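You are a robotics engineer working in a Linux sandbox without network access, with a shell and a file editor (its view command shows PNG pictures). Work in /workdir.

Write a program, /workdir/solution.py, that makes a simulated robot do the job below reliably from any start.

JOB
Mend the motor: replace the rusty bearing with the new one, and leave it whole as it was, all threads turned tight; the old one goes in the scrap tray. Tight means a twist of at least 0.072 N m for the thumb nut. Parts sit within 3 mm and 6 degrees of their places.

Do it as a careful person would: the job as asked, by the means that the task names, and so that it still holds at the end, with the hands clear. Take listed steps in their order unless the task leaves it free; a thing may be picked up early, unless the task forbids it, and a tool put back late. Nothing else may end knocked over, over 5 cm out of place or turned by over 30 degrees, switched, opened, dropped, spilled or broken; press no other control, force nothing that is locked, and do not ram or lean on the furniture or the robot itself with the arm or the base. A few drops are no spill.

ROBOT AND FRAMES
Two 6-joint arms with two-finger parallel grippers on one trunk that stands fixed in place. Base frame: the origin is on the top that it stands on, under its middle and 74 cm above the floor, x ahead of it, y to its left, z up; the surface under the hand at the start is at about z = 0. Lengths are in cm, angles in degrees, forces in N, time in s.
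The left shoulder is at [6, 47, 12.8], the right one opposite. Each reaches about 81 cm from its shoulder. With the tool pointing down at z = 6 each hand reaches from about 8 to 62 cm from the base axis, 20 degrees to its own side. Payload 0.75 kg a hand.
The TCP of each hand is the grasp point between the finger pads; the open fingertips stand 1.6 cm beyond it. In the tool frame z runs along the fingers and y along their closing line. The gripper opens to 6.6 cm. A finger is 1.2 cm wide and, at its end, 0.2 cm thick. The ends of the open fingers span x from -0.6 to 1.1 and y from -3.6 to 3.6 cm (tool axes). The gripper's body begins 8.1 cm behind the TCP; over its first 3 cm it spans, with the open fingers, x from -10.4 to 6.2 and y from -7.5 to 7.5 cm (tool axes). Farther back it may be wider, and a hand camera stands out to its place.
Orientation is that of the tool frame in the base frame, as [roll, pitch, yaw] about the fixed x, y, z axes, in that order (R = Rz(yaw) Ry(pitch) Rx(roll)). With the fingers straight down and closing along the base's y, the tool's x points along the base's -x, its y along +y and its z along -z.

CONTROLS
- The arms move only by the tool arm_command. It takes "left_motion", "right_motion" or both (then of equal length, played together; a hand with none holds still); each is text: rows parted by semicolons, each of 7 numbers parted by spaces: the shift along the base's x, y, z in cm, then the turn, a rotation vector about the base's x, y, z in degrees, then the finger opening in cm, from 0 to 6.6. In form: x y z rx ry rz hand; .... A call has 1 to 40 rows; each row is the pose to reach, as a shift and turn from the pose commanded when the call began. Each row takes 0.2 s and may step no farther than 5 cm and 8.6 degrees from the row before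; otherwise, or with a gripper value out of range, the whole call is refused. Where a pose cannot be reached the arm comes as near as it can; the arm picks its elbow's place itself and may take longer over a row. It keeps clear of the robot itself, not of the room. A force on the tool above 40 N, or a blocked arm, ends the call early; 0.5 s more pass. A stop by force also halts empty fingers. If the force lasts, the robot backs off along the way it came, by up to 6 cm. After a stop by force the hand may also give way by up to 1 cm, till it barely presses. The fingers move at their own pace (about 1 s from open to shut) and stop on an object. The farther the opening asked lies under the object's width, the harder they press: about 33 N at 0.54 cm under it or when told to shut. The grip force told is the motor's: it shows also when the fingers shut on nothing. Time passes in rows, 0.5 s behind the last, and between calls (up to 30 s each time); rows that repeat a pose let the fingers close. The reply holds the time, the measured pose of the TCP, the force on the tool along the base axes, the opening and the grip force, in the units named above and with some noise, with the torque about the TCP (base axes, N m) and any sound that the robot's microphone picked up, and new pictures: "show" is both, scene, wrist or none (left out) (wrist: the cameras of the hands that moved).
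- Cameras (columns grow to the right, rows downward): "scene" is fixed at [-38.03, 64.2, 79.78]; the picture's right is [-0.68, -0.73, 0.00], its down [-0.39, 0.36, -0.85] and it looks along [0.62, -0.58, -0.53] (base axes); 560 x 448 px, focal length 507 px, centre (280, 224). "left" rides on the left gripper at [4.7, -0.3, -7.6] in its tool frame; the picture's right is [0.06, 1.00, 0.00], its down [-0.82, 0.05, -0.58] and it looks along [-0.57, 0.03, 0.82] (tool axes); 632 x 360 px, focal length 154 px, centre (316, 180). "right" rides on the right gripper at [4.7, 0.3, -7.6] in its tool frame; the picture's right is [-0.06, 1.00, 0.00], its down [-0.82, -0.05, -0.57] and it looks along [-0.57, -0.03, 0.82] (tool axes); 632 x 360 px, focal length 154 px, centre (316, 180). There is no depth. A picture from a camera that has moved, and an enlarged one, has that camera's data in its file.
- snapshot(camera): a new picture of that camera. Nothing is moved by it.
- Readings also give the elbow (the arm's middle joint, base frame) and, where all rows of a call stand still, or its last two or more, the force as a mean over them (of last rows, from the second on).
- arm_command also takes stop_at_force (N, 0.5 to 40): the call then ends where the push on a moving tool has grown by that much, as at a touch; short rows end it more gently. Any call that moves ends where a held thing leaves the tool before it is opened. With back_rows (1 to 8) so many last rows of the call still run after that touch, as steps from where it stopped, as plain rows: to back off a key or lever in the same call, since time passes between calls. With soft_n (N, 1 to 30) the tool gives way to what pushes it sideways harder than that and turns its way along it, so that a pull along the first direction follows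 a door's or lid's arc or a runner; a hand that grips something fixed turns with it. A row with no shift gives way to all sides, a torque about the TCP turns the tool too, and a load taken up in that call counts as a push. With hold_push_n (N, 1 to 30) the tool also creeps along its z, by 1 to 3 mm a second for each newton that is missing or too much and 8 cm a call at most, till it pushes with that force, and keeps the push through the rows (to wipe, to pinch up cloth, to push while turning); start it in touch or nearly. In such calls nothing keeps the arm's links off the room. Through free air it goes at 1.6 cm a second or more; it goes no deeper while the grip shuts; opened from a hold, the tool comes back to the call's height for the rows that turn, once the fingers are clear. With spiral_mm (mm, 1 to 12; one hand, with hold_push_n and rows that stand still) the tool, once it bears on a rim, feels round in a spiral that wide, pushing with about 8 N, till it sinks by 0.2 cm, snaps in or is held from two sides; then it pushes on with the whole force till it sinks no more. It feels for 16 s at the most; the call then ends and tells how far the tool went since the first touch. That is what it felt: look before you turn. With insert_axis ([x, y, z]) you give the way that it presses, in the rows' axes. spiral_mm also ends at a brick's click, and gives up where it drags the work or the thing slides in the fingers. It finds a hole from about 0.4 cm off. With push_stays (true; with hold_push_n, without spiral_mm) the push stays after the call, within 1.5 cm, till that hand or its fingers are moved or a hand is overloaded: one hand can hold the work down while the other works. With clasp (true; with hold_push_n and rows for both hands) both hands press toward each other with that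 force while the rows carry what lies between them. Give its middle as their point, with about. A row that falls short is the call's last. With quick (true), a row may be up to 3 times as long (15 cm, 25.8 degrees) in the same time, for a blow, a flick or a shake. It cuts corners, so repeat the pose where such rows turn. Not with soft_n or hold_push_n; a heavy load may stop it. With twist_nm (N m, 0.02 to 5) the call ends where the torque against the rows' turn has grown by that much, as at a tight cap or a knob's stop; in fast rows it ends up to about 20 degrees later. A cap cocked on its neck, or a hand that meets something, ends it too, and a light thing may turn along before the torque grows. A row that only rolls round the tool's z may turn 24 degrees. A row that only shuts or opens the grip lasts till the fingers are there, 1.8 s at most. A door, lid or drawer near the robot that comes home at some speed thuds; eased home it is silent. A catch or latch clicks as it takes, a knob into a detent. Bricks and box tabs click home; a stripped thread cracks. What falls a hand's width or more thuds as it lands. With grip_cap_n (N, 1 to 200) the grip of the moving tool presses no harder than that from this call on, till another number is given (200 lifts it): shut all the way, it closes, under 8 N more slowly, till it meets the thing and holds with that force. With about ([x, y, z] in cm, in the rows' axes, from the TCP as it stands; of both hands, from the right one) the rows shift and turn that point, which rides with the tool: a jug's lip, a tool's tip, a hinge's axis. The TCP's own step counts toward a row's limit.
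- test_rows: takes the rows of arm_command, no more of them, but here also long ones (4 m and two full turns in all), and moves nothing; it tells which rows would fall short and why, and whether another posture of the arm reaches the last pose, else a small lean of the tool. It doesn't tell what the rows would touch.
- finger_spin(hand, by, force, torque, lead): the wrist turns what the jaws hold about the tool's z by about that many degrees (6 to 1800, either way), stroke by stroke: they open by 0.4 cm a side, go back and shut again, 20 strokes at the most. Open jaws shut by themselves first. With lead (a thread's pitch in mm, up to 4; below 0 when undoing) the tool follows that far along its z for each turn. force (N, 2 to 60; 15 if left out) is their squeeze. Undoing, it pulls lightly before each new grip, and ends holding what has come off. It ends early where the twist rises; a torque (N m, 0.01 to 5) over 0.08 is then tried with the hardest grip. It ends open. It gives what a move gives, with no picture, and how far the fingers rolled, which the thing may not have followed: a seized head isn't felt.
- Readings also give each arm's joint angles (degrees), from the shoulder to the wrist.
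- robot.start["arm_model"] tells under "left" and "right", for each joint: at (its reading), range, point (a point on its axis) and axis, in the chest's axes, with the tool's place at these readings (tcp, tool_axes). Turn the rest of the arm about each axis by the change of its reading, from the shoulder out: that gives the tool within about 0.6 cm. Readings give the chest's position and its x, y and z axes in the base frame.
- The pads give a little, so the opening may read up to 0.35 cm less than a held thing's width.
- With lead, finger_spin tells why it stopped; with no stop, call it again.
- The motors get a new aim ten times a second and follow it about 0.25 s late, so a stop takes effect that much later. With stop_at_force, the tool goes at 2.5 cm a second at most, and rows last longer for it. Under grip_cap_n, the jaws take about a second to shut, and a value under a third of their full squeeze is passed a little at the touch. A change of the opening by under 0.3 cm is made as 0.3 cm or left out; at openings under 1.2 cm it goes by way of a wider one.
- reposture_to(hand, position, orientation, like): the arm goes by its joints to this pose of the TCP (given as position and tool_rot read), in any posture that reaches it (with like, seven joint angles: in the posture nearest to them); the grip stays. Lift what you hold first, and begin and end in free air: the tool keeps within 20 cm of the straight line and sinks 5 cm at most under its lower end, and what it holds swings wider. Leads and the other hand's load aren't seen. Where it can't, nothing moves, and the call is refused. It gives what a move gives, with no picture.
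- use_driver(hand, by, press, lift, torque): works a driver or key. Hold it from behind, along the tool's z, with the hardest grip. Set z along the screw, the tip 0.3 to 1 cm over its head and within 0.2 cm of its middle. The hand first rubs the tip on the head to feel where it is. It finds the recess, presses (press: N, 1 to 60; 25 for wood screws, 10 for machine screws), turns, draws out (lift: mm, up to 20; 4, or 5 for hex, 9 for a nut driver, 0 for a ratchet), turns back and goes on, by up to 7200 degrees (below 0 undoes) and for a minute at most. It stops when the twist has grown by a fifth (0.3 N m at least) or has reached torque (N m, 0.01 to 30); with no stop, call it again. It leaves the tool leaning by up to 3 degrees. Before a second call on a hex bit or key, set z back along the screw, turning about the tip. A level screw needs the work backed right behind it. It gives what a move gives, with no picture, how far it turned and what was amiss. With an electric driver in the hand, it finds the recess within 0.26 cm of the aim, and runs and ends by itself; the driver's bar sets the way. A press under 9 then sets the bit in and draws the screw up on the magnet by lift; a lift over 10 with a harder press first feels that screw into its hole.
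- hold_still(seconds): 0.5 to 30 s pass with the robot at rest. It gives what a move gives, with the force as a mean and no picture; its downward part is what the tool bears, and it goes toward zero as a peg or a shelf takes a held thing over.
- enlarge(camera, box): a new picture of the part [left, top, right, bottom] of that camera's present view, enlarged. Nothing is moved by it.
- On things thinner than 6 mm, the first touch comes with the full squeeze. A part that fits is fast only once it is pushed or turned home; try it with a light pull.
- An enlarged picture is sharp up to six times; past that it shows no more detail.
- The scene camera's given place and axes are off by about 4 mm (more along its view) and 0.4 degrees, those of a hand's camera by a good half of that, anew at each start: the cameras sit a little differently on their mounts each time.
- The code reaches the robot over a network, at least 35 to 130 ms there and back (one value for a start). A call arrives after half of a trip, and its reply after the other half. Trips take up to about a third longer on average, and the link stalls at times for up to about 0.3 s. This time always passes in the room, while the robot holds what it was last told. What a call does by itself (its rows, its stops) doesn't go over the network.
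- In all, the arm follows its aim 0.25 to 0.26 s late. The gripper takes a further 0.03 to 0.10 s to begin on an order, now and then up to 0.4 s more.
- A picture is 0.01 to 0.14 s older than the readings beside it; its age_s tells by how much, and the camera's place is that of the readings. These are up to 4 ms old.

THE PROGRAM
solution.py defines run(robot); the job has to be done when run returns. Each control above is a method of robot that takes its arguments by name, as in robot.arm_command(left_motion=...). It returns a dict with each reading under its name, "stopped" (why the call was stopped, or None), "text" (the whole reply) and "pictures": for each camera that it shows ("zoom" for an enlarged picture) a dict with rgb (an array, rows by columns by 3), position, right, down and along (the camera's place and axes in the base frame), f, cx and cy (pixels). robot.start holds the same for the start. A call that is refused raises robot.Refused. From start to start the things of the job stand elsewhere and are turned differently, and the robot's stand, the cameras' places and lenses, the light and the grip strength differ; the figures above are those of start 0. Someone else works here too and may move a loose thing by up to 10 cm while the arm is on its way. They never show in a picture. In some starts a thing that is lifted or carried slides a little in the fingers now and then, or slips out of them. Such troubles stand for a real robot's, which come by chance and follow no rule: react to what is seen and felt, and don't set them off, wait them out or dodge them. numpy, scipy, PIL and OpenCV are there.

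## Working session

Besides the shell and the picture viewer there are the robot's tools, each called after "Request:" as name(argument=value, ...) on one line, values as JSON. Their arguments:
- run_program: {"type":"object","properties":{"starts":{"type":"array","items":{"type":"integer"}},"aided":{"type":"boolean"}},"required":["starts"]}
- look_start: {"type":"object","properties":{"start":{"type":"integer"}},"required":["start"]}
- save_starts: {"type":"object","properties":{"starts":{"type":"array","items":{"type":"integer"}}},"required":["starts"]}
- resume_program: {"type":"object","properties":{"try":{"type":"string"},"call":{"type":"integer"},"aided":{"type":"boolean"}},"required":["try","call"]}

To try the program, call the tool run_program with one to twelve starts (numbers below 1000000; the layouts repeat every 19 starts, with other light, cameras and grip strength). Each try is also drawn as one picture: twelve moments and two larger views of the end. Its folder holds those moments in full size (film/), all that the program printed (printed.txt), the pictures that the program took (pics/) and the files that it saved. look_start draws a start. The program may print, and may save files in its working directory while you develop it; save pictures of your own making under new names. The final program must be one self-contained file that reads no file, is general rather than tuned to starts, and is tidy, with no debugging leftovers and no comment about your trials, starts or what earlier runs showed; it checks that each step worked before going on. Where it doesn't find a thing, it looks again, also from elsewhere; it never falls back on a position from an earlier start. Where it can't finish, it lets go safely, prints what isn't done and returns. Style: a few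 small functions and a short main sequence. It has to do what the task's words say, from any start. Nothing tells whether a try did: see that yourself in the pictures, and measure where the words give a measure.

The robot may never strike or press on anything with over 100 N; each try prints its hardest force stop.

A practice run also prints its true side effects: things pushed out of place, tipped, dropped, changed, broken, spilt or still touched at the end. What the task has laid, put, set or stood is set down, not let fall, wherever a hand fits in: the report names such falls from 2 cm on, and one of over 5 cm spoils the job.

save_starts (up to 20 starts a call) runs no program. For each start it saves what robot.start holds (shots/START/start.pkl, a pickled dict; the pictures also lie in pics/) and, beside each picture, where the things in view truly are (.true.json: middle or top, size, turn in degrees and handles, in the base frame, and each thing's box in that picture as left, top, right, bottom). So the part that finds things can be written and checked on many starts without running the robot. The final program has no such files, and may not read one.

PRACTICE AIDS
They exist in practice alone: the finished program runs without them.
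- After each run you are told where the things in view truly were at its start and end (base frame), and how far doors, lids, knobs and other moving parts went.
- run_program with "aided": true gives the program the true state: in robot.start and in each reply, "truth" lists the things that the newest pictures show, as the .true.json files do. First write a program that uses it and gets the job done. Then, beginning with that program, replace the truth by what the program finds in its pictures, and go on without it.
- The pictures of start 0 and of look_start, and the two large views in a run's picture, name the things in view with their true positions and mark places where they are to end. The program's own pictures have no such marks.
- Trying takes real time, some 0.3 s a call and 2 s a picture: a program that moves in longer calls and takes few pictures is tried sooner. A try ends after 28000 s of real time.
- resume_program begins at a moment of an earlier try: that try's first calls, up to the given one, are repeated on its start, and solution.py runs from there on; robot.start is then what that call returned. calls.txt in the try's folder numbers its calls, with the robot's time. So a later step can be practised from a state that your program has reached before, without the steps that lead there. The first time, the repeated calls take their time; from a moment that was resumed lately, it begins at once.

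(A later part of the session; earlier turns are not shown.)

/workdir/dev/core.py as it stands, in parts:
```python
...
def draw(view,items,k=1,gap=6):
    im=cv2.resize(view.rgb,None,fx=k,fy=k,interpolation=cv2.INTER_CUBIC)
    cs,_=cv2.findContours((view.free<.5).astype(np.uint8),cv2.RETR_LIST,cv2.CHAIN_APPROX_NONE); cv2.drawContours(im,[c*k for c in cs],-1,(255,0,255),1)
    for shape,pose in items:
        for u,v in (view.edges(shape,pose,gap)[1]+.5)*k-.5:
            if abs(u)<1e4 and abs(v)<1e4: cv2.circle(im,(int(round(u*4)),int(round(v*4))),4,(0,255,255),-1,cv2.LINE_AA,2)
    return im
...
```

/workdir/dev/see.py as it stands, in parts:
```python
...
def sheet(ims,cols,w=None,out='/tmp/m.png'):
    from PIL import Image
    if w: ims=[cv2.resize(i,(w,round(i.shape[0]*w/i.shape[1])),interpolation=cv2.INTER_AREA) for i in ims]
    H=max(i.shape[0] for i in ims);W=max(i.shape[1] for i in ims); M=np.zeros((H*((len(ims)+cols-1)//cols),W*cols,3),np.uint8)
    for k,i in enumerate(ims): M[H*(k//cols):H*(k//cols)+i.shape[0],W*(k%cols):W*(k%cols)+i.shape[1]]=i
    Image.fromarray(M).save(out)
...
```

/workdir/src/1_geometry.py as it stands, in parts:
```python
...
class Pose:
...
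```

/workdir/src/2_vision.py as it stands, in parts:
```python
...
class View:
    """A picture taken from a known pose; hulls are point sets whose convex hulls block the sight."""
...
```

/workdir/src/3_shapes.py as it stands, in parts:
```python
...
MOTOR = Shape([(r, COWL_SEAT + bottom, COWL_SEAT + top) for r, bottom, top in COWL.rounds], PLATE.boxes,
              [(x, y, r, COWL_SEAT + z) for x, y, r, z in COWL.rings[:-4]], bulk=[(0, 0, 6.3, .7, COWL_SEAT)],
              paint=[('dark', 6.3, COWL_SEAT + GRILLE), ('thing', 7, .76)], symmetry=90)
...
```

```bash
cd /workdir; cat src/3_shapes.py src/4_arm.py
```

```text
# ---------------------------------------------------------------- what things look like

THIRDS = (0, 120, 240)
STUD_CIRCLE = 5.4
SHAFT_TOP = 17.0
COWL_SEAT = 9.22
GRILLE = 8.58

COWL = Shape([(6.68, 0, GRILLE), (1.5, GRILLE, 10.08)], rings=[(0, 0, 5.94, GRILLE)],
             paint=[('dark', 6.3, GRILLE)])
PLATE = Shape(boxes=[(-8.57, 8.57, 8.57, 0, .76, 0)], bulk=[(0, 0, 6.68, .7, COWL_SEAT + GRILLE)])
MOTOR = Shape([(r, COWL_SEAT + bottom, COWL_SEAT + top) for r, bottom, top in COWL.rounds], PLATE.boxes,
              [(x, y, r, COWL_SEAT + z) for x, y, r, z in COWL.rings[:-4]], bulk=[(0, 0, 6.3, .7, COWL_SEAT)],
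              paint=[('dark', 6.3, COWL_SEAT + GRILLE), ('thing', 7, .76)], symmetry=90)
COLLAR = Shape([(1.0, .05, 1.2)], rings=[(0, 0, .43, 1.2)], paint=[('red', .72, 1.2)])
FAN = Shape([(5.2, 0, .2), (1.094, .2, 2.19)], [(2.4, 5.1, .088, .2, 1.17, a) for a in range(0, 360, 45)],
            [(0, 0, .425, 2.19)], paint=[('pale', 4, .2)], symmetry=45)
NUT = Shape([(.825, .6, 1.8), (.62, 0, .6)], rings=[(0, 0, .277, 1.8)], paint=[('gold', .55, 1.8)])
SHIELD = Shape([(4.65, .45, 1), (2.12, 1, 2.89)],
               [(*box, a) for box in ((4.5, 6.11, .61, .45, 1), (2.1, 4.3, .1, 1, 1.15)) for a in THIRDS],
               [(0, 0, .68, 2.89), (0, 0, 3.825, 1), *[(x, y, .3, z) for x, y, z in circle(STUD_CIRCLE, 1, 3)]],
               paint=[('pale', 3.4, 1)], symmetry=120)
RACES = dict(rounds=[(1.6, .06, 1.6)], rings=[(0, 0, r, 1.6) for r in (.615, .896, 1.305)])
NEW_BEARING = Shape(**RACES, paint=[('red', 1.1, 1.6)])
OLD_BEARING = Shape(**RACES, paint=[('thing', 1.1, 1.6)])
TRAY = Shape(boxes=[(-6.5, 6.5, 5, 0, 2.8, 0)], paint=[('gold', 3.5, 2.8)], symmetry=180)


def fingertips(width):
    lines = []
    for side in (-1, 1):
        near, far, outer, up_far, up_near = np.array([
            (.89, 0, 1.64), (-.115, 0, 1.64), (.89, .155, 1.64), (-.39, 0, 0), (1.11, .55, .6)]) + width / 2 * Y
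        lines += [np.array(ends) * (1, side, 1) for ends in ((near, far), (far, up_far), (near, outer), (outer, up_near))]
    return Shape(lines=lines)


def finger_hull(width, side):
    sections = (1.7, (-.15, .92), .2), (-4, (-1.2, 2.3), 2.4), (-6.5, (-2, 2.5), 4)
    return np.array([(x, side * (width / 2 + y), z) for z, xs, thick in sections for x in xs for y in (0, thick)])


# ---------------------------------------------------------------- the arms

UPPER_ARM, FOREARM, HAND = np.array([5.955, 0, 30]), 30, 19.97
STIFFNESS = np.array([43, 265, 227, 10.4, 37, 10.4])    # of the joints, in N m per radian
REACH = 58.3                                            # the farthest that the wrist goes from the shoulder with ease
WIDE = 6.6
PAD, TIP_CORNER = np.array([.33, 0, 1.05]), np.array([.89, 0, 1.64])
HAND_UNDERSIDE = np.array([*[(x, y, -8.1) for x in np.linspace(-10.4, 6.2, 5) for y in np.linspace(-7.5, 7.5, 5)],
                           *[(0, y, -4) for y in (-5.5, -2, 2, 5.5)], (6, 0, -6.5)])


class Arm:
    """One arm. Its joints are soft and have play, so it is commanded in joint steps that allow for both."""

    def __init__(self, robot, side):
        self.robot, self.side, start = robot, side, robot.start
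        self.shoulder = np.round(np.add(start['chest position'], start['arm_model'][side]['point'][1]), 1)
        self.inward = -np.sign(self.shoulder[1])
        self.lens = start['pictures'][side]
        self.offsets, self.opening = np.zeros(6), WIDE    # offsets: the true joint angles less their readings
        self.read(start)
        self.given_mount = self.mount = self.forward(self.q).inverse() @ camera_pose(self.lens)
        self.resync()

    # ---- kinematics

    def forward(self, q):
        upper = rotation(q[0] * Z) @ rotation(q[1] * Y)
        fore = upper @ rotation((q[2] - 90) * Y)
        hand = fore @ Rotation.from_euler('XYX', q[3:], degrees=True).as_matrix()
        return Pose(self.shoulder + upper @ UPPER_ARM + FOREARM * fore[:, 0] + HAND * hand[:, 0], hand @ rotation(90 * Y))

    def inverse(self, pose):
        wrist, upper = pose(-HAND * Z) - self.shoulder, norm(UPPER_ARM)
        bend = np.arccos(np.clip((wrist @ wrist - upper ** 2 - FOREARM ** 2) / (2 * upper * FOREARM), -1, 1))
        rise = np.arctan2(norm(wrist[:2]), wrist[2]) - np.arctan2(FOREARM * np.sin(bend), upper + FOREARM * np.cos(bend))
        crook = np.arctan2(UPPER_ARM[0], UPPER_ARM[2])
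        q = heading(wrist), np.degrees(rise - crook), np.degrees(bend + crook)
        hand = (rotation(q[0] * Z) @ rotation((q[1] + q[2] - 90) * Y)).T @ pose.R @ rotation(-90 * Y)
        return np.r_[q, Rotation.from_matrix(hand).as_euler('XYX', degrees=True)]

    def jacobian(self):
        """How the TCP shifts, in cm, for a degree of each joint."""
        return np.array([self.forward(self.q + d).p - self.forward(self.q).p for d in 1e-3 * np.eye(6)]).T / 1e-3

    @property
    def pose(self):
        return self.forward(self.q + self.offsets)

    def radius(self, point):
        return norm((point - self.shoulder)[:2])

    def bearing(self, point):
        return heading(point - self.shoulder)

    def polar(self, radius, bearing, z):
        return self.shoulder * (1, 1, 0) + rotation(bearing * Z) @ (radius, 0, z)

    def comfortable(self, pose, reach=REACH):
        """Whether the pose is in reach with the elbow not sticking out backwards, where the wall is."""
        q = self.inverse(pose)
        elbow = rotation(q[0] * Z) @ rotation(q[1] * Y) @ UPPER_ARM
        return norm(pose(-HAND * Z) - self.shoulder) <= reach and self.inward * elbow[1] > -3 - max(elbow[0], 0)

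    def eased(self, pose):
        """The pose, leaned by as little as makes it comfortable."""
        across = unit(np.cross(Z, pose.p - self.shoulder))
        for lean in sorted(range(-50, 51), key=abs):
            if self.comfortable(pose.moved(turn=lean * across)):
                return pose.moved(turn=lean * across)
        raise Trouble('a place is out of reach')

    # ---- commands

    def read(self, reply):
        self.reply, self.width = reply, reply[self.side + '_width']
        R = Rotation.from_euler('xyz', reply[self.side + '_tool_rot'], degrees=True).as_matrix()
        self.q = self.inverse(Pose(reply[self.side + '_position'], R))

    def resync(self):
        """Makes the commanded pose a known one: the present reading."""
        self.read(self.robot.hold_still(seconds=.5))
        self.command, self.slack = self.q, np.array([0, 1, 1, 0, 0, 0])
        position, orientation, like = (list(self.reply[self.side + key]) for key in ('_position', '_tool_rot', '_joint angles'))
        try:
            self.read(self.robot.reposture_to(hand=self.side, position=position, orientation=orientation, like=like))
        except self.robot.Refused:
            pass

    def lead(self, q, slack):
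        """How far the command stands from joints at q that have taken up their play (slack: -1 to 1 for each)."""
        radius = self.radius(self.forward(q).p)
        sag = np.array([0, .35 + .014 * radius, .35, 0, 0, 0])
        return slack * np.array([.1, .13 + .014 * radius, .17, .08, .1, .15]) - sag

    def send(self, commands, may_stop=False, **options):
        """Plays joint commands as rows; gives the reply."""
        for first in range(0, len(commands), 40):
            chunk, origin = commands[first:first + 40], self.forward(self.command)
            rows = [(*(pose.p - origin.p), *rotvec(pose.R @ origin.R.T), self.opening) for pose in map(self.forward, chunk)]
            motion = ';'.join(' '.join(f'{value:.3f}' for value in row) for row in rows)
            reply = self.robot.arm_command(**{self.side + '_motion': motion}, **options)
            self.command = chunk[-1]
            self.read(reply)
            if reply['stopped'] or 'hold_push_n' in options:
                self.resync()
            if reply['stopped']:
                if may_stop:
                    break
                raise Trouble(reply['stopped'])
        return reply

    def steps(self, a, b, shift=3, turn=5):
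        """Joint angles from a (left out) to b, no more than shift and turn apart at the tool."""
        start, end = self.forward(a), self.forward(b)
        count = int(max(norm(end.p - start.p) / shift, norm(rotvec(end.R @ start.R.T)) / turn, abs(b[5] - a[5]) / 24) + .999)
        return list(np.linspace(a, b, max(count, 1) + 1)[1:])

    def follow(self, path):
        """Takes the joints along a path of readings."""
        q, commands = self.q, [self.command]
        for target in path:
            slack = np.clip(self.slack + (target - q) / .03, -1, 1)
            command = commands[-1] + target - q + self.lead(target, slack) - self.lead(q, self.slack)
            commands += self.steps(commands[-1], command, 4.5, 8)
            q, self.slack = target, slack
        self.send(commands[1:])

    def line(self, target, step=3, ease=False):
        """Moves the tool to the target: straight on short ways, round the shoulder on long ones."""
        start = self.pose
        ends = np.array([(self.radius(pose.p), self.bearing(pose.p), pose.p[2]) for pose in (start, target)])
        attitudes = [rotation(-bearing * Z) @ pose.R for pose, (_, bearing, _) in zip((start, target), ends)]
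        turn, path = rotvec(attitudes[1] @ attitudes[0].T), []
        count = int(max(norm(target.p - start.p) / step, norm(rotvec(target.R @ start.R.T)) / 5)) + 1
        for share in np.linspace(0, 1, count + 1)[1:]:
            place = ends[0] + share * (ends[1] - ends[0])
            pose = Pose(self.polar(*place), rotation(place[1] * Z) @ rotation(share * turn) @ attitudes[0])
            path.append(self.inverse(self.eased(pose) if ease else pose) - self.offsets)
        self.follow(path)

    def centre(self, point):
        """Brings the TCP over the point to a fraction of a millimetre, by the two joints that have least friction."""
        for _ in range(8):
            error, J = (point - self.pose.p)[:2], self.jacobian()[:2, [0, 4]]
            if norm(error) < .04:
                return
            turns = np.linalg.solve(J, error)
            turns[norm(J, axis=0) * abs(turns) < .02] = 0
            self.follow([self.q + .8 * turns @ np.eye(6)[[0, 4]]])

    def go(self, target):
        """Moves to a near pose and makes sure of getting there."""
        self.line(target, step=1.5)
        for _ in range(3):
            error = target.p - self.pose.p
            if error[2] < -.8 or norm(error) > 2:
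                raise Trouble('the hand met something')
            if abs(error[2]) < .1 and norm(error) < .3 and norm(rotvec(target.R @ self.pose.R.T)) < .7:
                break
            self.line(target)
        self.centre(target.p)

    def travel(self, target, level):
        """Goes up until the TCP is at level, across, and down to the target."""
        start = self.pose
        if norm((target.p - start.p)[:2]) > 3:
            ends = [Pose([*pose.p[:2], max(level, pose.p[2])], pose.R) for pose in (start, target)]
            way = [ends[0]]
            if abs(self.bearing(start.p) - self.bearing(target.p)) > 15:
                radius = min(self.radius(start.p), self.radius(target.p), 33 + HAND * norm(target.R[:2, 2]))
                way += [Pose(self.polar(radius, self.bearing(end.p), end.p[2]), end.R) for end in ends]
            for pose in [*way, ends[1]]:
                if norm(pose.p - self.pose.p) > 1.5:
                    self.line(pose, ease=True)
        self.line(target, ease=True)

    def strain(self, target, force):
        """Commands the target and, on top, what bends the joints' springs by that upward force."""
        q, bend = self.inverse(target) - self.offsets, np.degrees(np.degrees(self.jacobian()[2]) / 100 * force / STIFFNESS)
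        self.slack = np.sign(bend) * (0, 1, 1, 0, 1, 0)
        return self.send(self.steps(self.command, q + bend + self.lead(q, self.slack), .5, 1.5), may_stop=force < 0)

    def relax(self):
        """Takes all strain off the joints, where they stand."""
        self.slack = np.zeros(6)
        self.send(self.steps(self.command, self.q + self.lead(self.q, self.slack), 1, 2))

    def roll(self, angle, **options):
        """Turns the last joint alone to that reading; gives the reply."""
        return self.send(self.steps(self.command, np.r_[self.command[:5], angle], turn=24), **options)

    def fingers(self, opening):
        self.opening = opening
        self.send([self.command])

    def push_down(self, force, seek=False):
        """Lowers the tool until it pushes with the force; with seek it feels for a hole on the way."""
        options = dict(spiral_mm=4) if seek else {}
        self.send([self.command] * (3 if seek else 8), may_stop=True, hold_push_n=force, insert_axis=[0, 0, -1], **options)

    # ---- the hand's camera

    def view(self, points=None):
        """A new picture, enlarged about the points if any are given."""
        if points is None:
            picture = self.robot.snapshot(camera=self.side)['pictures'][self.side]
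        else:
            local, size = (self.pose @ self.mount).inverse()(points), np.array(self.lens['rgb'].shape[1::-1])
            pixels = (self.lens['cx'], self.lens['cy']) + self.lens['f'] * local[:, :2] / np.maximum(local[:, 2:], 1)
            low, high = np.clip(pixels.min(0), 0, size), np.clip(pixels.max(0), 0, size)
            half = size * max(1 / 6, *((high - low) / size)) / 2
            middle = np.clip((low + high) / 2, half, size - half)
            box = [int(round(value)) for value in (*(middle - half), *(middle + half))]
            picture = self.robot.enlarge(camera=self.side, box=box)['pictures']['zoom']
        self.q = self.inverse(camera_pose(picture) @ self.given_mount.inverse())
        return View(picture, self.pose @ self.mount, [self.pose(finger_hull(self.width, side)) for side in (-1, 1)])

    def view_of(self, shape, pose, margin):
        return self.view(pose(np.vstack([circle(shape.radius + margin, z, 12) for z in (0, shape.height)])))

    def calibrate_mount(self):
        """Finds where the camera sits on the hand from the look of the fingertips; tells whether it did."""
        tips = fingertips(self.width)
        view = self.view(self.pose(np.vstack(tips.lines) * (1, 1.25, 1)))
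        view = View(dict(rgb=view.rgb, f=view.f, cx=view.centre[0] + .5, cy=view.centre[1] + .5), self.given_mount)
        pose, _ = search(view, tips, Pose(), .9, depths=np.arange(-.8, .81, .1))
        pose, share = refine(view, tips, pose, (.3, .3, .3, .2, .2, .2))
        if share > .7:
            self.mount = pose.inverse() @ self.given_mount
        return share > .7
```

```bash
cd /workdir; cat src/5_bench.py dev/core.py dev/hooks.py dev/t1.py dev/build.py
```

```text
# ---------------------------------------------------------------- the bench

LEVEL = 22.5    # the height of the TCP at which empty fingers pass over the whole motor
MOTOR_KEYS = np.vstack([circle(10, 0, 4), circle(6.7, COWL_SEAT + GRILLE, 4)])


def fit_motor(view, guess):
    """The pose of the closed motor in a picture whose camera may be some degrees off."""
    height = COWL_SEAT + GRILLE
    cowl, _ = search(view, COWL, guess.moved(COWL_SEAT * Z), 5.5, depths=np.linspace(-2, 2, 7))
    top = cowl(GRILLE * Z)
    plate, _ = search(view, PLATE, Pose(top - height * Z, guess.R), 2.5, turns=range(-12, 13, 3))
    up = unit(top - plate.p)
    return refine(view, MOTOR, Pose(top - height * up, plate.R).moved(turn=np.degrees(np.cross(Z, up))), (2, 2, 2, 5, 5, 5))


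def solve_calibration(arms, sights, guess):
    """Sets the arms' joint offsets to agree with the sights (arm, readings, motor in the camera's frame).

    Gives the motor's pose and each sight's remaining error.
    """
    def motor(x):
        return guess.moved((*x[:2], 0), x[2] * Z)

    def errors(x):
        offsets = dict(zip(arms, x[3:].reshape(-1, 6)))
        return np.array([unit((arm.forward(q + offsets[arm]) @ arm.mount).inverse()(motor(x)(MOTOR_KEYS))) - unit(seen(MOTOR_KEYS))
                         for arm, q, seen in sights]).reshape(len(sights), -1) / .002

    spread = np.r_[3, 3, 6, np.tile([1, 1, 1.5, 2.5, 2.5, 2.5], len(arms))]
    x = least_squares(lambda x: np.r_[x / spread, errors(x).ravel()], np.zeros(len(spread)), loss='soft_l1').x
    for arm, offsets in zip(arms, x[3:].reshape(-1, 6)):
        arm.offsets = offsets
    return motor(x), np.sqrt(np.mean(errors(x) ** 2, axis=1))


class Bench:
    """The two arms, the motor's place, and a map of how high things may stand on the table."""

    CELLS = np.stack(np.meshgrid(np.arange(-40., 80), np.arange(-70., 71), [0], indexing='ij'), -1)[:, :, 0]

    def __init__(self, robot):
        self.robot, self.arms = robot, [Arm(robot, side) for side in ('left', 'right')]
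        self.motor, self.views, self.heights = None, [], None

    def rest(self, arm):
        home = Pose(arm.polar(30, 10 * arm.inward, 31), pointing_down(10 * arm.inward))
        if norm(home.p - arm.pose.p) > 5:
            arm.travel(home, LEVEL + 6)

    def use(self, arm):
        for other in self.arms:
            if other is not arm:
                self.rest(other)
        return arm

    def scene_view(self):
        picture = self.robot.snapshot(camera='scene')['pictures']['scene']
        return View(picture, camera_pose(picture))

    def overview(self, arm, bearing, radius=33):
        """Looks down from high up, in a direction from the shoulder that counts towards the middle of the table."""
        bearing *= arm.inward
        self.use(arm).travel(Pose(arm.polar(radius, bearing, 31), pointing_down(bearing)), 31)
        return arm.view()

    def survey(self):
        """Looks over the whole table and maps where it is bare."""
        self.views = [self.overview(arm, bearing) for arm in self.arms for bearing in (100, 55, 10)] + [self.scene_view()]
        self.heights = np.full(self.CELLS.shape[:2], 30.)
        for view in self.views:
            bare = cv2.erode(view.colours['table'] * view.free, np.ones((3, 3)))
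            for z in range(0, 30, 2):
                seen = sample(bare, view.project(self.CELLS + z * Z)) > .99
                self.heights[seen] = np.minimum(self.heights[seen], z)

    def candidates(self, shape, turns=(0,), paint=(), avoid=()):
        """Poses on the table that look like the shape in the overviews, the likeliest first."""
        found = [search(view, shape, Pose((20, 0, 0)), 55, turns=turns, paint=paint, avoid=avoid) for view in self.views]
        poses = []
        for pose, _ in sorted(found, key=lambda one: -sum(s for other, s in found if norm(other.p - one[0].p) < 4) - one[1]):
            if all(norm(pose.p - other.p) > 4 for other in poses):
                poses.append(pose)
        return poses

    def calibrate(self):
        """Finds the motor and, from how it looks to the hands, the errors of their cameras and joints."""
        for arm in self.arms:
            self.rest(arm)
        for arm in self.arms:
            if not any(self.overview(arm, bearing) and arm.calibrate_mount() for bearing in (25, 50, 75)):
                raise Trouble('the fingertips were not seen')
        self.views = [self.overview(arm, bearing) for arm in self.arms for bearing in (55, 10)] + [self.scene_view()]
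        for guess in self.candidates(MOTOR, turns=range(-45, 45, 10)):
            self.motor, sights = guess, []
            if all(self.sight_motor(arm, sights) for arm in self.arms):
                return
        raise Trouble('the motor was not found')

    def sight_motor(self, arm, sights):
        """Adds sights of the motor from several postures; tells whether enough of them fit together."""
        radius, bearing, wanted = arm.radius(self.motor.p), arm.bearing(self.motor.p), len(sights) + 4
        for back, swing, z, yaw, lean in ((12, 0, 32, 0, 0), (9, -12, 31, 45, 0), (9, 12, 31, -45, 0), (4, 0, 25, 0, 15),
                                          (14, -8, 30, 20, 0), (14, 8, 30, -20, 0), (7, 0, 29, 0, 10)):
            place = arm.polar(min(radius - back, 52 - back + lean / 3), bearing + swing, z)
            self.use(arm).line(Pose(place, pointing_down(bearing + swing + yaw, lean)), ease=True)
            view = arm.view(self.motor(np.vstack([circle(15, 0, 12), circle(9.5, 19, 12)])))
            seen, share = fit_motor(view, self.motor)
            if share > .72:
                sights.append((arm, arm.q, view.camera.inverse() @ seen))
                self.motor, errors = solve_calibration(self.arms, sights, self.motor)
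                if len(sights) > 2 and errors.max() > 3:
                    del sights[errors.argmax()]
                    self.motor, _ = solve_calibration(self.arms, sights, self.motor)
            if len(sights) == wanted:
                break
        return len(sights) >= wanted - 1


import glob,pickle,sys,json,time
sys.path.insert(0,'/workdir/dev')
for f in sorted(glob.glob('/workdir/src/[0-9]*.py')): exec(compile(open(f).read(),f,'exec'))
from see import sheet
import kin
np.set_printoptions(precision=2,suppress=True,linewidth=200)
def draw(view,items,k=1,gap=6):
    im=cv2.resize(view.rgb,None,fx=k,fy=k,interpolation=cv2.INTER_CUBIC)
    cs,_=cv2.findContours((view.free<.5).astype(np.uint8),cv2.RETR_LIST,cv2.CHAIN_APPROX_NONE); cv2.drawContours(im,[c*k for c in cs],-1,(255,0,255),1)
    for shape,pose in items:
        for u,v in (view.edges(shape,pose,gap)[1]+.5)*k-.5:
            if abs(u)<1e4 and abs(v)<1e4: cv2.circle(im,(int(round(u*4)),int(round(v*4))),4,(0,255,255),-1,cv2.LINE_AA,2)
    return im
def bundle(make,g,items,sig=.15,iters=4,slack=(2,2,2,5,5,5),reaches=(4,3,2,2),least=.4,fixed=()):
    """items: [view,pose(,slack)]; g: parameters; make(g)->Shape"""
    from scipy.spatial import cKDTree
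    keys=[k for k in g if k not in fixed]; g0=dict(g)
    for it in range(iters):
        H=np.eye(len(keys))/sig**2; b=-np.array([g[k]-g0[k] for k in keys])/sig**2; sc=[]; rms=[]
        for item in items:
            view,pose=item[:2]; sl=np.array(item[2] if len(item)>2 else slack,float); sh=make(g)
            pose,s=refine(view,sh,pose,sl,reaches); item[1]=pose; sc.append(s)
            if s<least: continue
            P,uv,n=view.edges(sh,pose,4); r,w,_=nearest_edges(view,uv,n,reaches[-1]); w=w/(1+(3*r/reaches[-1])**2)**2/4
            J=np.stack([((view.project(pose.moved(d[:3],d[3:])(P))-uv)*n).sum(1)/1e-3 for d in 1e-3*np.eye(6)],1)
            eye=pose.inverse()(view.camera.p); gap=.25*view.pixel_size(pose.p); P1=sh.outline(eye,gap)[0]; a=P1[cKDTree(P1).query(P)[1]]; G=[]
            for k in keys:
                P2=make({**g,k:g[k]+.02}).outline(eye,gap)[0]; d,i=cKDTree(P2).query(a)
                G.append(((view.project(pose(P2[i]))-view.project(pose(a)))*n).sum(1)/.02*(d<.06))
            G=np.array(G).T; A=np.linalg.inv(J.T@(J*w[:,None])+np.diag(1/sl**2)); B=J.T@(G*w[:,None])
            H+=G.T@(G*w[:,None])-B.T@A@B; b+=G.T@(w*r)-B.T@A@(J.T@(w*r)); rms.append(np.sqrt((w*r*r).sum()/w.sum()))
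        g={**g,**{k:g[k]+x for k,x in zip(keys,np.linalg.solve(H,b))}}
        if it>=iters-2: print(it,{k:round(float(v),3) for k,v in g.items()},'score',np.round(sc,2),'rms %.2f'%np.median(rms))
    return g
# ======== DEV HOOKS ========
import pickle as _pk, time as _time, os as _os
np.set_printoptions(precision=2,suppress=True,linewidth=200)
LOG=[]; _R={}
class Spy:
    def __init__(s,r): s._r=r; s.start=r.start; s.Refused=r.Refused; s.n=0; s.t=0; s.truth=r.start.get('truth')
    def __getattr__(s,name):
        if name.startswith('_'): raise AttributeError(name)
        def f(**k):
            r=getattr(s._r,name)(**k); s.n+=1; s.t=r.get('time',s.t)
            if r.get('truth'): s.truth=r['truth']
            if r.get('stopped') and 'twist_nm' not in k: say('STOP',name,r['stopped'][:170])
            if r.get('heard'): say('HEARD',r['heard'])
            return r
        return f
def say(*a): print('%4d %6.1f'%(_R['r'].n,_R['r'].t),*a,flush=True)
def _pack(v): return dict(jpg=cv2.imencode('.jpg',v.rgb,[1,97,cv2.IMWRITE_JPEG_SAMPLING_FACTOR,0x111111])[1],free=np.packbits(v.free>.5),f=v.f,centre=v.centre,camera=(v.camera.p,v.camera.R))
def keep(tag,view,**k): LOG.append(dict(tag=tag,n=_R['r'].n,view=_pack(view),truth=_R['r'].truth,**k))
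def flush(): _pk.dump(LOG,open('log.pkl','wb'))
_fit_motor=fit_motor
def fit_motor(view,guess):
    p,s=_fit_motor(view,guess); say('motor',p.p,rotvec(p.R),'%.2f'%s); keep('motor',view,shape='MOTOR',pose=(p.p,p.R),share=s); return p,s
_solve=solve_calibration
def solve_calibration(arms,sights,guess):
    m,e=_solve(arms,sights,guess)
    if len(sights)%4==0 or e.max()>3: say('solve',m.p,'%.2f'%heading(m.R[:,0]),[a.offsets for a in arms],e)
    return m,e
def run(robot):
    _R['r']=robot=Spy(robot)
    try:
        b=Bench(robot); t=_time.process_time(); b.calibrate(); say('cpu',_time.process_time()-t,[(a.mount@a.given_mount.inverse()).p for a in b.arms])
        for v in b.views: keep('pre',v)
        b.survey()
        for v in b.views: keep('survey',v)
        LOG.append(dict(tag='state',truth=robot.start['truth'],motor=(b.motor.p,b.motor.R),offsets=[a.offsets for a in b.arms],mounts=[(a.mount.p,a.mount.R) for a in b.arms]))
        say('done')
    finally: flush()
import glob,sys
src=''.join(open(f).read() for f in sorted(glob.glob('/workdir/src/[0-9]*.py'))).rstrip()+'\n'
for f in sys.argv[1:]: src+='\n\n'+open('/workdir/dev/'+f+'.py').read()
open('/workdir/solution.py','w').write(src); compile(src,'solution.py','exec'); print(len(src.splitlines()),'lines')
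```

```bash
cd /workdir; cat dev/see.py dev/mont.py dev/old.py; ls runs | tail -30; cat runs/028_start4/printed.txt; ls runs/028_start4
```

```text
import numpy as np, cv2
from kin import *
UPZ=np.array([0,0,1.])
def unit(v): return v/np.linalg.norm(v,axis=-1,keepdims=True)

class Shape:
    """Upright cylinders (radius, bottom, top) on one axis, boxes (x0, x1, half width, bottom, top, turn) and further circles (radius, height).
    The bulk, cylinders (x, y, radius, bottom, top), hides edges and shows none."""
    def __init__(s,rounds=(),boxes=(),rings=(),bulk=()):
        s.rounds,s.boxes,s.rings,s.bulk=rounds,boxes,rings,bulk
    def outline(s,eye,gap):
        P,T=[],[]
        def line(a,b):
            n=max(2,int(np.linalg.norm(b-a)/gap)); t=(np.arange(n)[:,None]+.5)/n
            P.append(a+(b-a)*t); T.append(np.tile(unit(b-a),(n,1)))
        for r,z in [*s.rings,*[(r,z) for r,*zs in s.rounds for z in zs]]:
            a=np.linspace(0,2*np.pi,max(12,int(6.3*r/gap)),endpoint=False)
            P.append(np.c_[r*np.cos(a),r*np.sin(a),z+0*a]); T.append(np.c_[-np.sin(a),np.cos(a),0*a])
        for r,z0,z1 in s.rounds:
            for side in (-1,1) if np.hypot(*eye[:2])>1.3*r else ():
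                a=np.arctan2(eye[1],eye[0])+side*np.arccos(r/np.hypot(*eye[:2]))
                line(*np.array([(r*np.cos(a),r*np.sin(a),z) for z in (z0,z1)]))
        for x0,x1,y,z0,z1,turn in s.boxes:
            for z in (z0,z1):
                corners=np.array([(x0,-y,z),(x1,-y,z),(x1,y,z),(x0,y,z)])@Rz(turn).T
                for k in range(4): line(corners[k-1],corners[k])
        P,T=np.vstack(P),np.vstack(T); seen=~s.hides(P,eye)
        return P[seen],T[seen]
    def hides(s,P,eye):
        D=eye-P+1e-9; hidden=np.zeros(len(P),bool)
        for x,y,r,z0,z1 in [*[(0,0,*c) for c in s.rounds],*s.bulk]:
            t=np.sort(np.clip((np.array([z0+.01,z1-.01])-P[:,2:])/D[:,2:],0,1),axis=1); Q=P[:,:2]-(x,y)
            near=np.clip(-(Q*D[:,:2]).sum(1)/(D[:,:2]**2).sum(1),t[:,0],t[:,1])
            hidden|=(t[:,0]<t[:,1])&(np.linalg.norm(Q+near[:,None]*D[:,:2],axis=1)<r-.01)
        for x0,x1,y,z0,z1,turn in s.boxes:
            t=np.sort((np.array([[(x0+.01,.01-y,z0+.01)],[(x1-.01,y-.01,z1-.01)]])-P@Rz(turn))/(D@Rz(turn)),axis=0)
            hidden|=np.maximum(t[0].max(1),0)<np.minimum(t[1].min(1),1)
        return hidden

def finger_hull(width,side):
    return np.array([(x,side*(width/2+y),z) for z,xs,ys in ((1.7,(-.25,.8),(0,.2)),(-4,(-2,2.4),(0,2.3)),(-6.5,(-2,2.4),(0,4))) for x in xs for y in ys])

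class View:
    def __init__(s,pic,origin,axes,hulls=()):
        s.rgb,s.f,s.mid,s.origin,s.axes=pic['rgb'],pic['f'],np.array([pic['cx'],pic['cy']])-.5,origin,axes
        s.img=cv2.GaussianBlur(np.sqrt(s.rgb.astype(np.float32)+6)*16,(0,0),.8)
        hid=np.zeros(s.rgb.shape[:2],np.uint8)
        for h in hulls: cv2.fillConvexPoly(hid,cv2.convexHull(s.project(h).astype(np.int32)),1)
        s.free=1-cv2.dilate(hid,np.ones((7,7),np.uint8)).astype(np.float32)
        gx,gy=cv2.Sobel(s.img,-1,1,0)/8,cv2.Sobel(s.img,-1,0,1)/8
        s.grain=np.dstack([(gx*gx-gy*gy).sum(2),2*(gx*gy).sum(2)])/((gx*gx+gy*gy).sum(2)+12)[...,None]*s.free[...,None]
    def project(s,P):
        X=(P-s.origin)@s.axes
        return s.mid+s.f*X[...,:2]/np.maximum(X[...,2:],.3)
    def ray(s,uv):
        d=(np.asarray(uv,float)-s.mid)/s.f
        return np.concatenate([d,np.ones(d.shape[:-1]+(1,))],-1)@s.axes.T
    def on_plane(s,uv,z):
        d=s.ray(uv); return s.origin+d*(z-s.origin[2])/d[...,2:]
    def sample(s,img,uv):
        uv=uv.astype(np.float32); return cv2.remap(img,uv[...,0],uv[...,1],cv2.INTER_LINEAR)
    def pixel(s,p): return max((p-s.origin)@s.axes[:,2],1)/s.f
    def edges(s,shape,p,R,gap=5):
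        P,T=shape.outline((s.origin-p)@R,gap*s.pixel(p)); uv=s.project(P@R.T+p)
        t=s.project((P+1e-3*T)@R.T+p)-uv; size=np.linalg.norm(t,axis=1); keep=size>.4*np.median(size)
        return P[keep],uv[keep],unit(t[keep])[:,::-1]*[1,-1]

def search(view,shape,p,R,span,depths=(0,),turns=(0,),blur=2.):
    """Slides the outline over the picture; gives the place, orientation and score of the best match."""
    grain=cv2.GaussianBlur(view.grain,(0,0),blur); best=(p,R,-1); step=1.3*blur*view.pixel(p)
    ticks=np.arange(-(span//step),span//step+1)*step; shifts=np.stack(np.meshgrid(ticks,ticks,[0]),-1).reshape(-1,3)
    shifts=shifts[np.linalg.norm(shifts,axis=1)<=span]
    for turn in turns:
        for depth in depths:
            p1,R1=p+unit(p-view.origin)*depth,Rz(turn)@R; P,_,n=view.edges(shape,p1,R1,8)
            want=np.c_[n[:,0]**2-n[:,1]**2,2*n[:,0]*n[:,1]]
            for part in np.array_split(shifts,len(shifts)//3000+1):
                score=(view.sample(grain,view.project(P@R1.T+p1+part[:,None]))*want).sum(2).mean(1)
                if score.max()>best[2]: best=(p1+part[score.argmax()],R1,score.max())
    return best

def refine(view,shape,p,R,slack,reaches=(6,4,3,2,2),info=None):
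    """Pulls the outline onto the nearest edges; slack is how freely it shifts (cm) and turns (degrees) along each axis."""
    x=np.zeros(6); prior=np.diag(1/np.array(slack,float)**2)
    pose=lambda x:(p+x[:3],Rv(x[3:])@R)
    for reach in reaches:
        P,uv,n=view.edges(shape,*pose(x),4)
        s=np.arange(-reach-1,reach+1.1,.5); line=uv[:,None]+n[:,None]*s[:,None]; along=(n[:,::-1]*[1,-1])[:,None]
        profile=sum(view.sample(view.img,line+k*along) for k in (-1.2,0,1.2))/3
        g=np.linalg.norm(profile[:,2:]-profile[:,:-2],axis=2); s=s[2:-2]; a,b,c=g[:,:-2],g[:,1:-1],g[:,2:]
        pick=(np.sqrt(b)*((b>=a)&(b>c))*np.exp(-(s/reach)**2)).argmax(1); a,b,c=(v[np.arange(len(P)),pick] for v in (a,b,c))
        gap=s[pick]+np.clip(.25*(a-c)/np.minimum(a-2*b+c,-1e-6),-.5,.5)
        free=view.sample(view.free,line[:,[0,-1]]).min(1)>.99; weight=free*(b>=a)*(b>c)*np.clip(b/8,0,1)**2
        J=np.stack([((view.project(P@pose(x+d)[1].T+pose(x+d)[0])-uv)*n).sum(1)/1e-3 for d in np.eye(6)*1e-3],1); dx=np.zeros(6)
        for _ in range(6):
            w=weight/(1+((gap-J@dx)/(reach/3))**2)**2/4
            dx=np.linalg.solve(J.T@(J*w[:,None])+prior,J.T@(w*gap)-prior@x)
        x=x+dx
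    good=free&(abs(gap-J@dx)<1)&(weight>.1)
    if info is not None: info.update(P=P,uv=uv,n=n,res=gap-J@dx,good=good,free=free,H=J.T@(J*w[:,None]),b=b,J=J,w=w)
    return (*pose(x),good.sum()/max(free.sum(),.4*len(P)))

def square(h,z): 
    c=[(h,h,z),(-h,h,z),(-h,-h,z),(h,-h,z)]; return list(zip(c,c[1:]+c[:1]))
def draw(view,items,k=1):
    im=cv2.resize(view.rgb,None,fx=k,fy=k,interpolation=cv2.INTER_CUBIC)
    cs,_=cv2.findContours((view.free<.5).astype(np.uint8),cv2.RETR_LIST,cv2.CHAIN_APPROX_NONE); cv2.drawContours(im,[c*k for c in cs],-1,(255,0,255),1)
    for shape,p,R in items:
        for u,v in (view.edges(shape,p,R,6)[1]+.5)*k-.5:
            if abs(u)<1e4 and abs(v)<1e4: cv2.circle(im,(int(round(u*4)),int(round(v*4))),4,(0,255,255),-1,cv2.LINE_AA,2)
    return im
def sheet(ims,cols,w=None,out='/tmp/m.png'):
    from PIL import Image
    if w: ims=[cv2.resize(i,(w,round(i.shape[0]*w/i.shape[1])),interpolation=cv2.INTER_AREA) for i in ims]
    H=max(i.shape[0] for i in ims);W=max(i.shape[1] for i in ims); M=np.zeros((H*((len(ims)+cols-1)//cols),W*cols,3),np.uint8)
    for k,i in enumerate(ims): M[H*(k//cols):H*(k//cols)+i.shape[0],W*(k%cols):W*(k%cols)+i.shape[1]]=i
    Image.fromarray(M).save(out)
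np.set_printoptions(precision=2,suppress=True,linewidth=200)
import sys,glob
from PIL import Image, ImageDraw
def mont(files,out,cols=3,w=632):
    ims=[Image.open(f).convert('RGB') for f in files]
    ims=[i.resize((w,round(i.height*w/i.width))) if i.width!=w else i for i in ims]
    rows=[ims[i:i+cols] for i in range(0,len(ims),cols)]
    H=[max(i.height for i in r) for r in rows]
    M=Image.new('RGB',(w*min(cols,len(ims)),sum(H))); y=0;k=0
    for r,h in zip(rows,H):
        for x,i in enumerate(r):
            M.paste(i,(x*w,y)); ImageDraw.Draw(M).text((x*w+3,y+2),files[k].split('/')[-1],fill=(255,255,0)); k+=1
        y+=h
    M.save(out)
if __name__=='__main__':
    mont(sys.argv[3:],'/tmp/m.png',int(sys.argv[1]),int(sys.argv[2]))
from core import *
from cal4 import hull
from PIL import Image
st=pickle.load(open('/workdir/shots/0/start.pkl','rb')); h='right'
NOM=Pose(st[h+'_position'],kin.rpy(st[h+'_tool_rot'])).inverse()@camera_pose(st['pictures'][h]); MOUNT=Pose([-.11,.01,.49]).inverse()@NOM; OFF=np.array([0.55,-0.88,1.13,2.13,-3.25,4.08])
def load(run,n,w=None):
    f=f'/workdir/runs/{run:03d}_start0/pics/{n:03d}_zoom'; c=json.load(open(f+'.json')); c['rgb']=np.array(Image.open(f+'.png').convert('RGB'))
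    cam=camera_pose(c)
    if cam.p[2]>70: return View(c,cam)
    T=cam@NOM.inverse(); T=Pose(*kin.fk(h,kin.ik(h,T.p,T.R)+OFF)); v=View(c,T@MOUNT,[T(hull(w,s)) for s in (-1,1)] if w else ()); v.tool=T; return v
def at(view,uv,z,top=0,yaw=0,k=632/520):
    d=view.camera.R@np.r_[(np.array(uv)*view.rgb.shape[1]/520-view.centre)/view.f,1]
    if z<0: z=view.tool.p[2]+z
    return Pose(view.camera.p+d*(z-view.camera.p[2])/d[2]-top*Z,rotation(yaw*Z))
def start(view,shape,pose,span=.6,turns=(0,),deep=1.):
    scene=view.f>2000
    p,s=search(view,shape,pose,span,depths=(0,) if scene else np.linspace(-deep,deep,9),turns=turns); sl=(.3,.3,.3,1,1,3) if scene else (1,1,1,3,3,3)
    return [view,refine(view,shape,p,sl)[0],sl]
017_start0
018_start0
018_start1
019_start0
020_start0
021_start0
022_start0
023_start0
024_start0
025_start0
026_start0
026_start1
026_start13
026_start15
026_start6
026_start7
027_start0
027_start7
028_start1
028_start10
028_start11
028_start12
028_start13
028_start15
028_start18
028_start2
028_start4
028_start5
028_start6
028_start9
  42   46.7 motor [33.49  1.92 -1.74] [ 6.44 -2.77 -3.22] 0.56
  44   49.0 motor [34.72  0.91 -1.41] [ 4.33 -3.06 -0.7 ] 0.62
  46   52.8 motor [32.75  2.29 -2.08] [ 3.34 -2.98 -1.37] 0.58
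  48   55.3 motor [31.44  1.53 -1.61] [ 5.73 -0.03 -2.2 ] 0.58
  50   57.3 motor [34.15  1.04 -1.36] [ 6.86 -1.37 -1.6 ] 0.53
  52   59.3 motor [31.7   2.49 -1.28] [ 2.08 -0.24 -3.21] 0.43
  54   61.1 motor [32.74  1.7  -2.18] [ 6.32 -0.15 -1.57] 0.64
  56   63.2 motor [33.24  1.88 -1.29] [-3.24 -9.97 -1.73] 0.52
  58   65.7 motor [26.22  2.46 -1.94] [ -6.37  -1.85 -12.79] 0.26
  60   69.4 motor [30.91  2.81 -1.04] [-7.61 -2.08 -3.53] 0.44
  62   72.0 motor [31.71  1.41 -0.64] [-5.98 -6.53 -3.53] 0.52
  64   73.9 motor [30.34  1.5   0.82] [-5.9  -6.68 -2.53] 0.32
  66   76.0 motor [32.65  2.36 -1.95] [-0.67 -3.96 -4.23] 0.55
  68   77.7 motor [32.74  1.7  -0.98] [-2.81 -9.33 -2.65] 0.46
Traceback (most recent call last):
  File "solution.py", line 677, in run
    b=Bench(robot); t=_time.process_time(); b.calibrate(); say('cpu',_time.process_time()-t,[(a.mount@a.given_mount.inverse()).p for a in b.arms])
                                            ~~~~~~~~~~~^^
  File "solution.py", line 623, in calibrate
    raise Trouble('the motor was not found')
<run_path>.Trouble: the motor was not found
calls.txt
film
film.png
log.pkl
pics
printed.txt
solution.py
```

```bash
cd /workdir; cat > dev/logs.py <<'E'
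from core import *
def unpack(d):
    rgb=cv2.imdecode(d['jpg'],1)
    v=View(dict(rgb=rgb,f=d['f'],cx=d['centre'][0]+.5,cy=d['centre'][1]+.5),Pose(*d['camera']))
    v.free=np.unpackbits(d['free'])[:rgb.shape[0]*rgb.shape[1]].reshape(rgb.shape[:2]).astype(np.float32)
    gx, gy = cv2.Sobel(v.image, -1, 1, 0) / 8, cv2.Sobel(v.image, -1, 0, 1) / 8
    directions = np.dstack([(gx * gx - gy * gy).sum(2), 2 * (gx * gy).sum(2)])
    v.grain = cv2.GaussianBlur(directions * (v.free / ((gx * gx + gy * gy).sum(2) + 12))[..., None], (0, 0), 2)
    return v
def load(run): return pickle.load(open(glob.glob('/workdir/runs/%s*/log.pkl'%run if '_' not in run else '/workdir/runs/%s/log.pkl'%run)[0],'rb'))
E
cd dev; python3 - <<'E'
from logs import *
L=load('028_start4')
ims=[]
for e in L:
    if e['tag']=='motor':
        v=unpack(e['view']); ims.append(draw(v,[(MOTOR,Pose(*e['pose']))]))
print(len(ims)); sheet(ims[:6],2,632)
print(json.dumps(L[0]['truth'])[:3000])
E
```

```text
14
[{"name": "new bearing", "centre": [10.6, -2.0, 0.8], "size": [3.2, 3.2, 1.6], "yaw": -22.0, "tilt": 0, "foot_top_z": [0.0, 1.6]}, {"name": "fan wheel", "centre": [30.0, -1.0, 14.8], "size": [10.4, 10.4, 2.2], "yaw": -90.0, "tilt": 0, "foot_top_z": [13.7, 15.9]}, {"name": "thumb nut", "centre": [35.4, -1.0, 12.5], "size": [1.7, 1.7, 1.8], "yaw": -90.0, "tilt": 0, "foot_top_z": [11.6, 13.4]}, {"name": "thumb nut", "centre": [27.3, -5.7, 12.5], "size": [1.7, 1.7, 1.8], "yaw": -90.0, "tilt": 0, "foot_top_z": [11.6, 13.4]}, {"name": "fan cowl", "centre": [30.0, -1.0, 14.3], "size": [13.3, 13.3, 10.1], "yaw": -90.0, "tilt": 0, "foot_top_z": [9.2, 19.3]}, {"name": "scrap tray", "top": [29.6, -19.4, 0.4], "size": [11.8, 8.8], "yaw": -111.0}, {"name": "scrap tray", "centre": [29.6, -19.4, 1.4], "size": [13.0, 10.0,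 2.8], "yaw": -111.0, "tilt": 0, "foot_top_z": [0.0, 2.8]}, {"name": "leaflet", "centre": [56.8, -8.4, 13.3], "size": [42.0, 19.3, 26.5], "yaw": -86.0, "tilt": 0, "foot_top_z": [0.0, 26.5]}]
```

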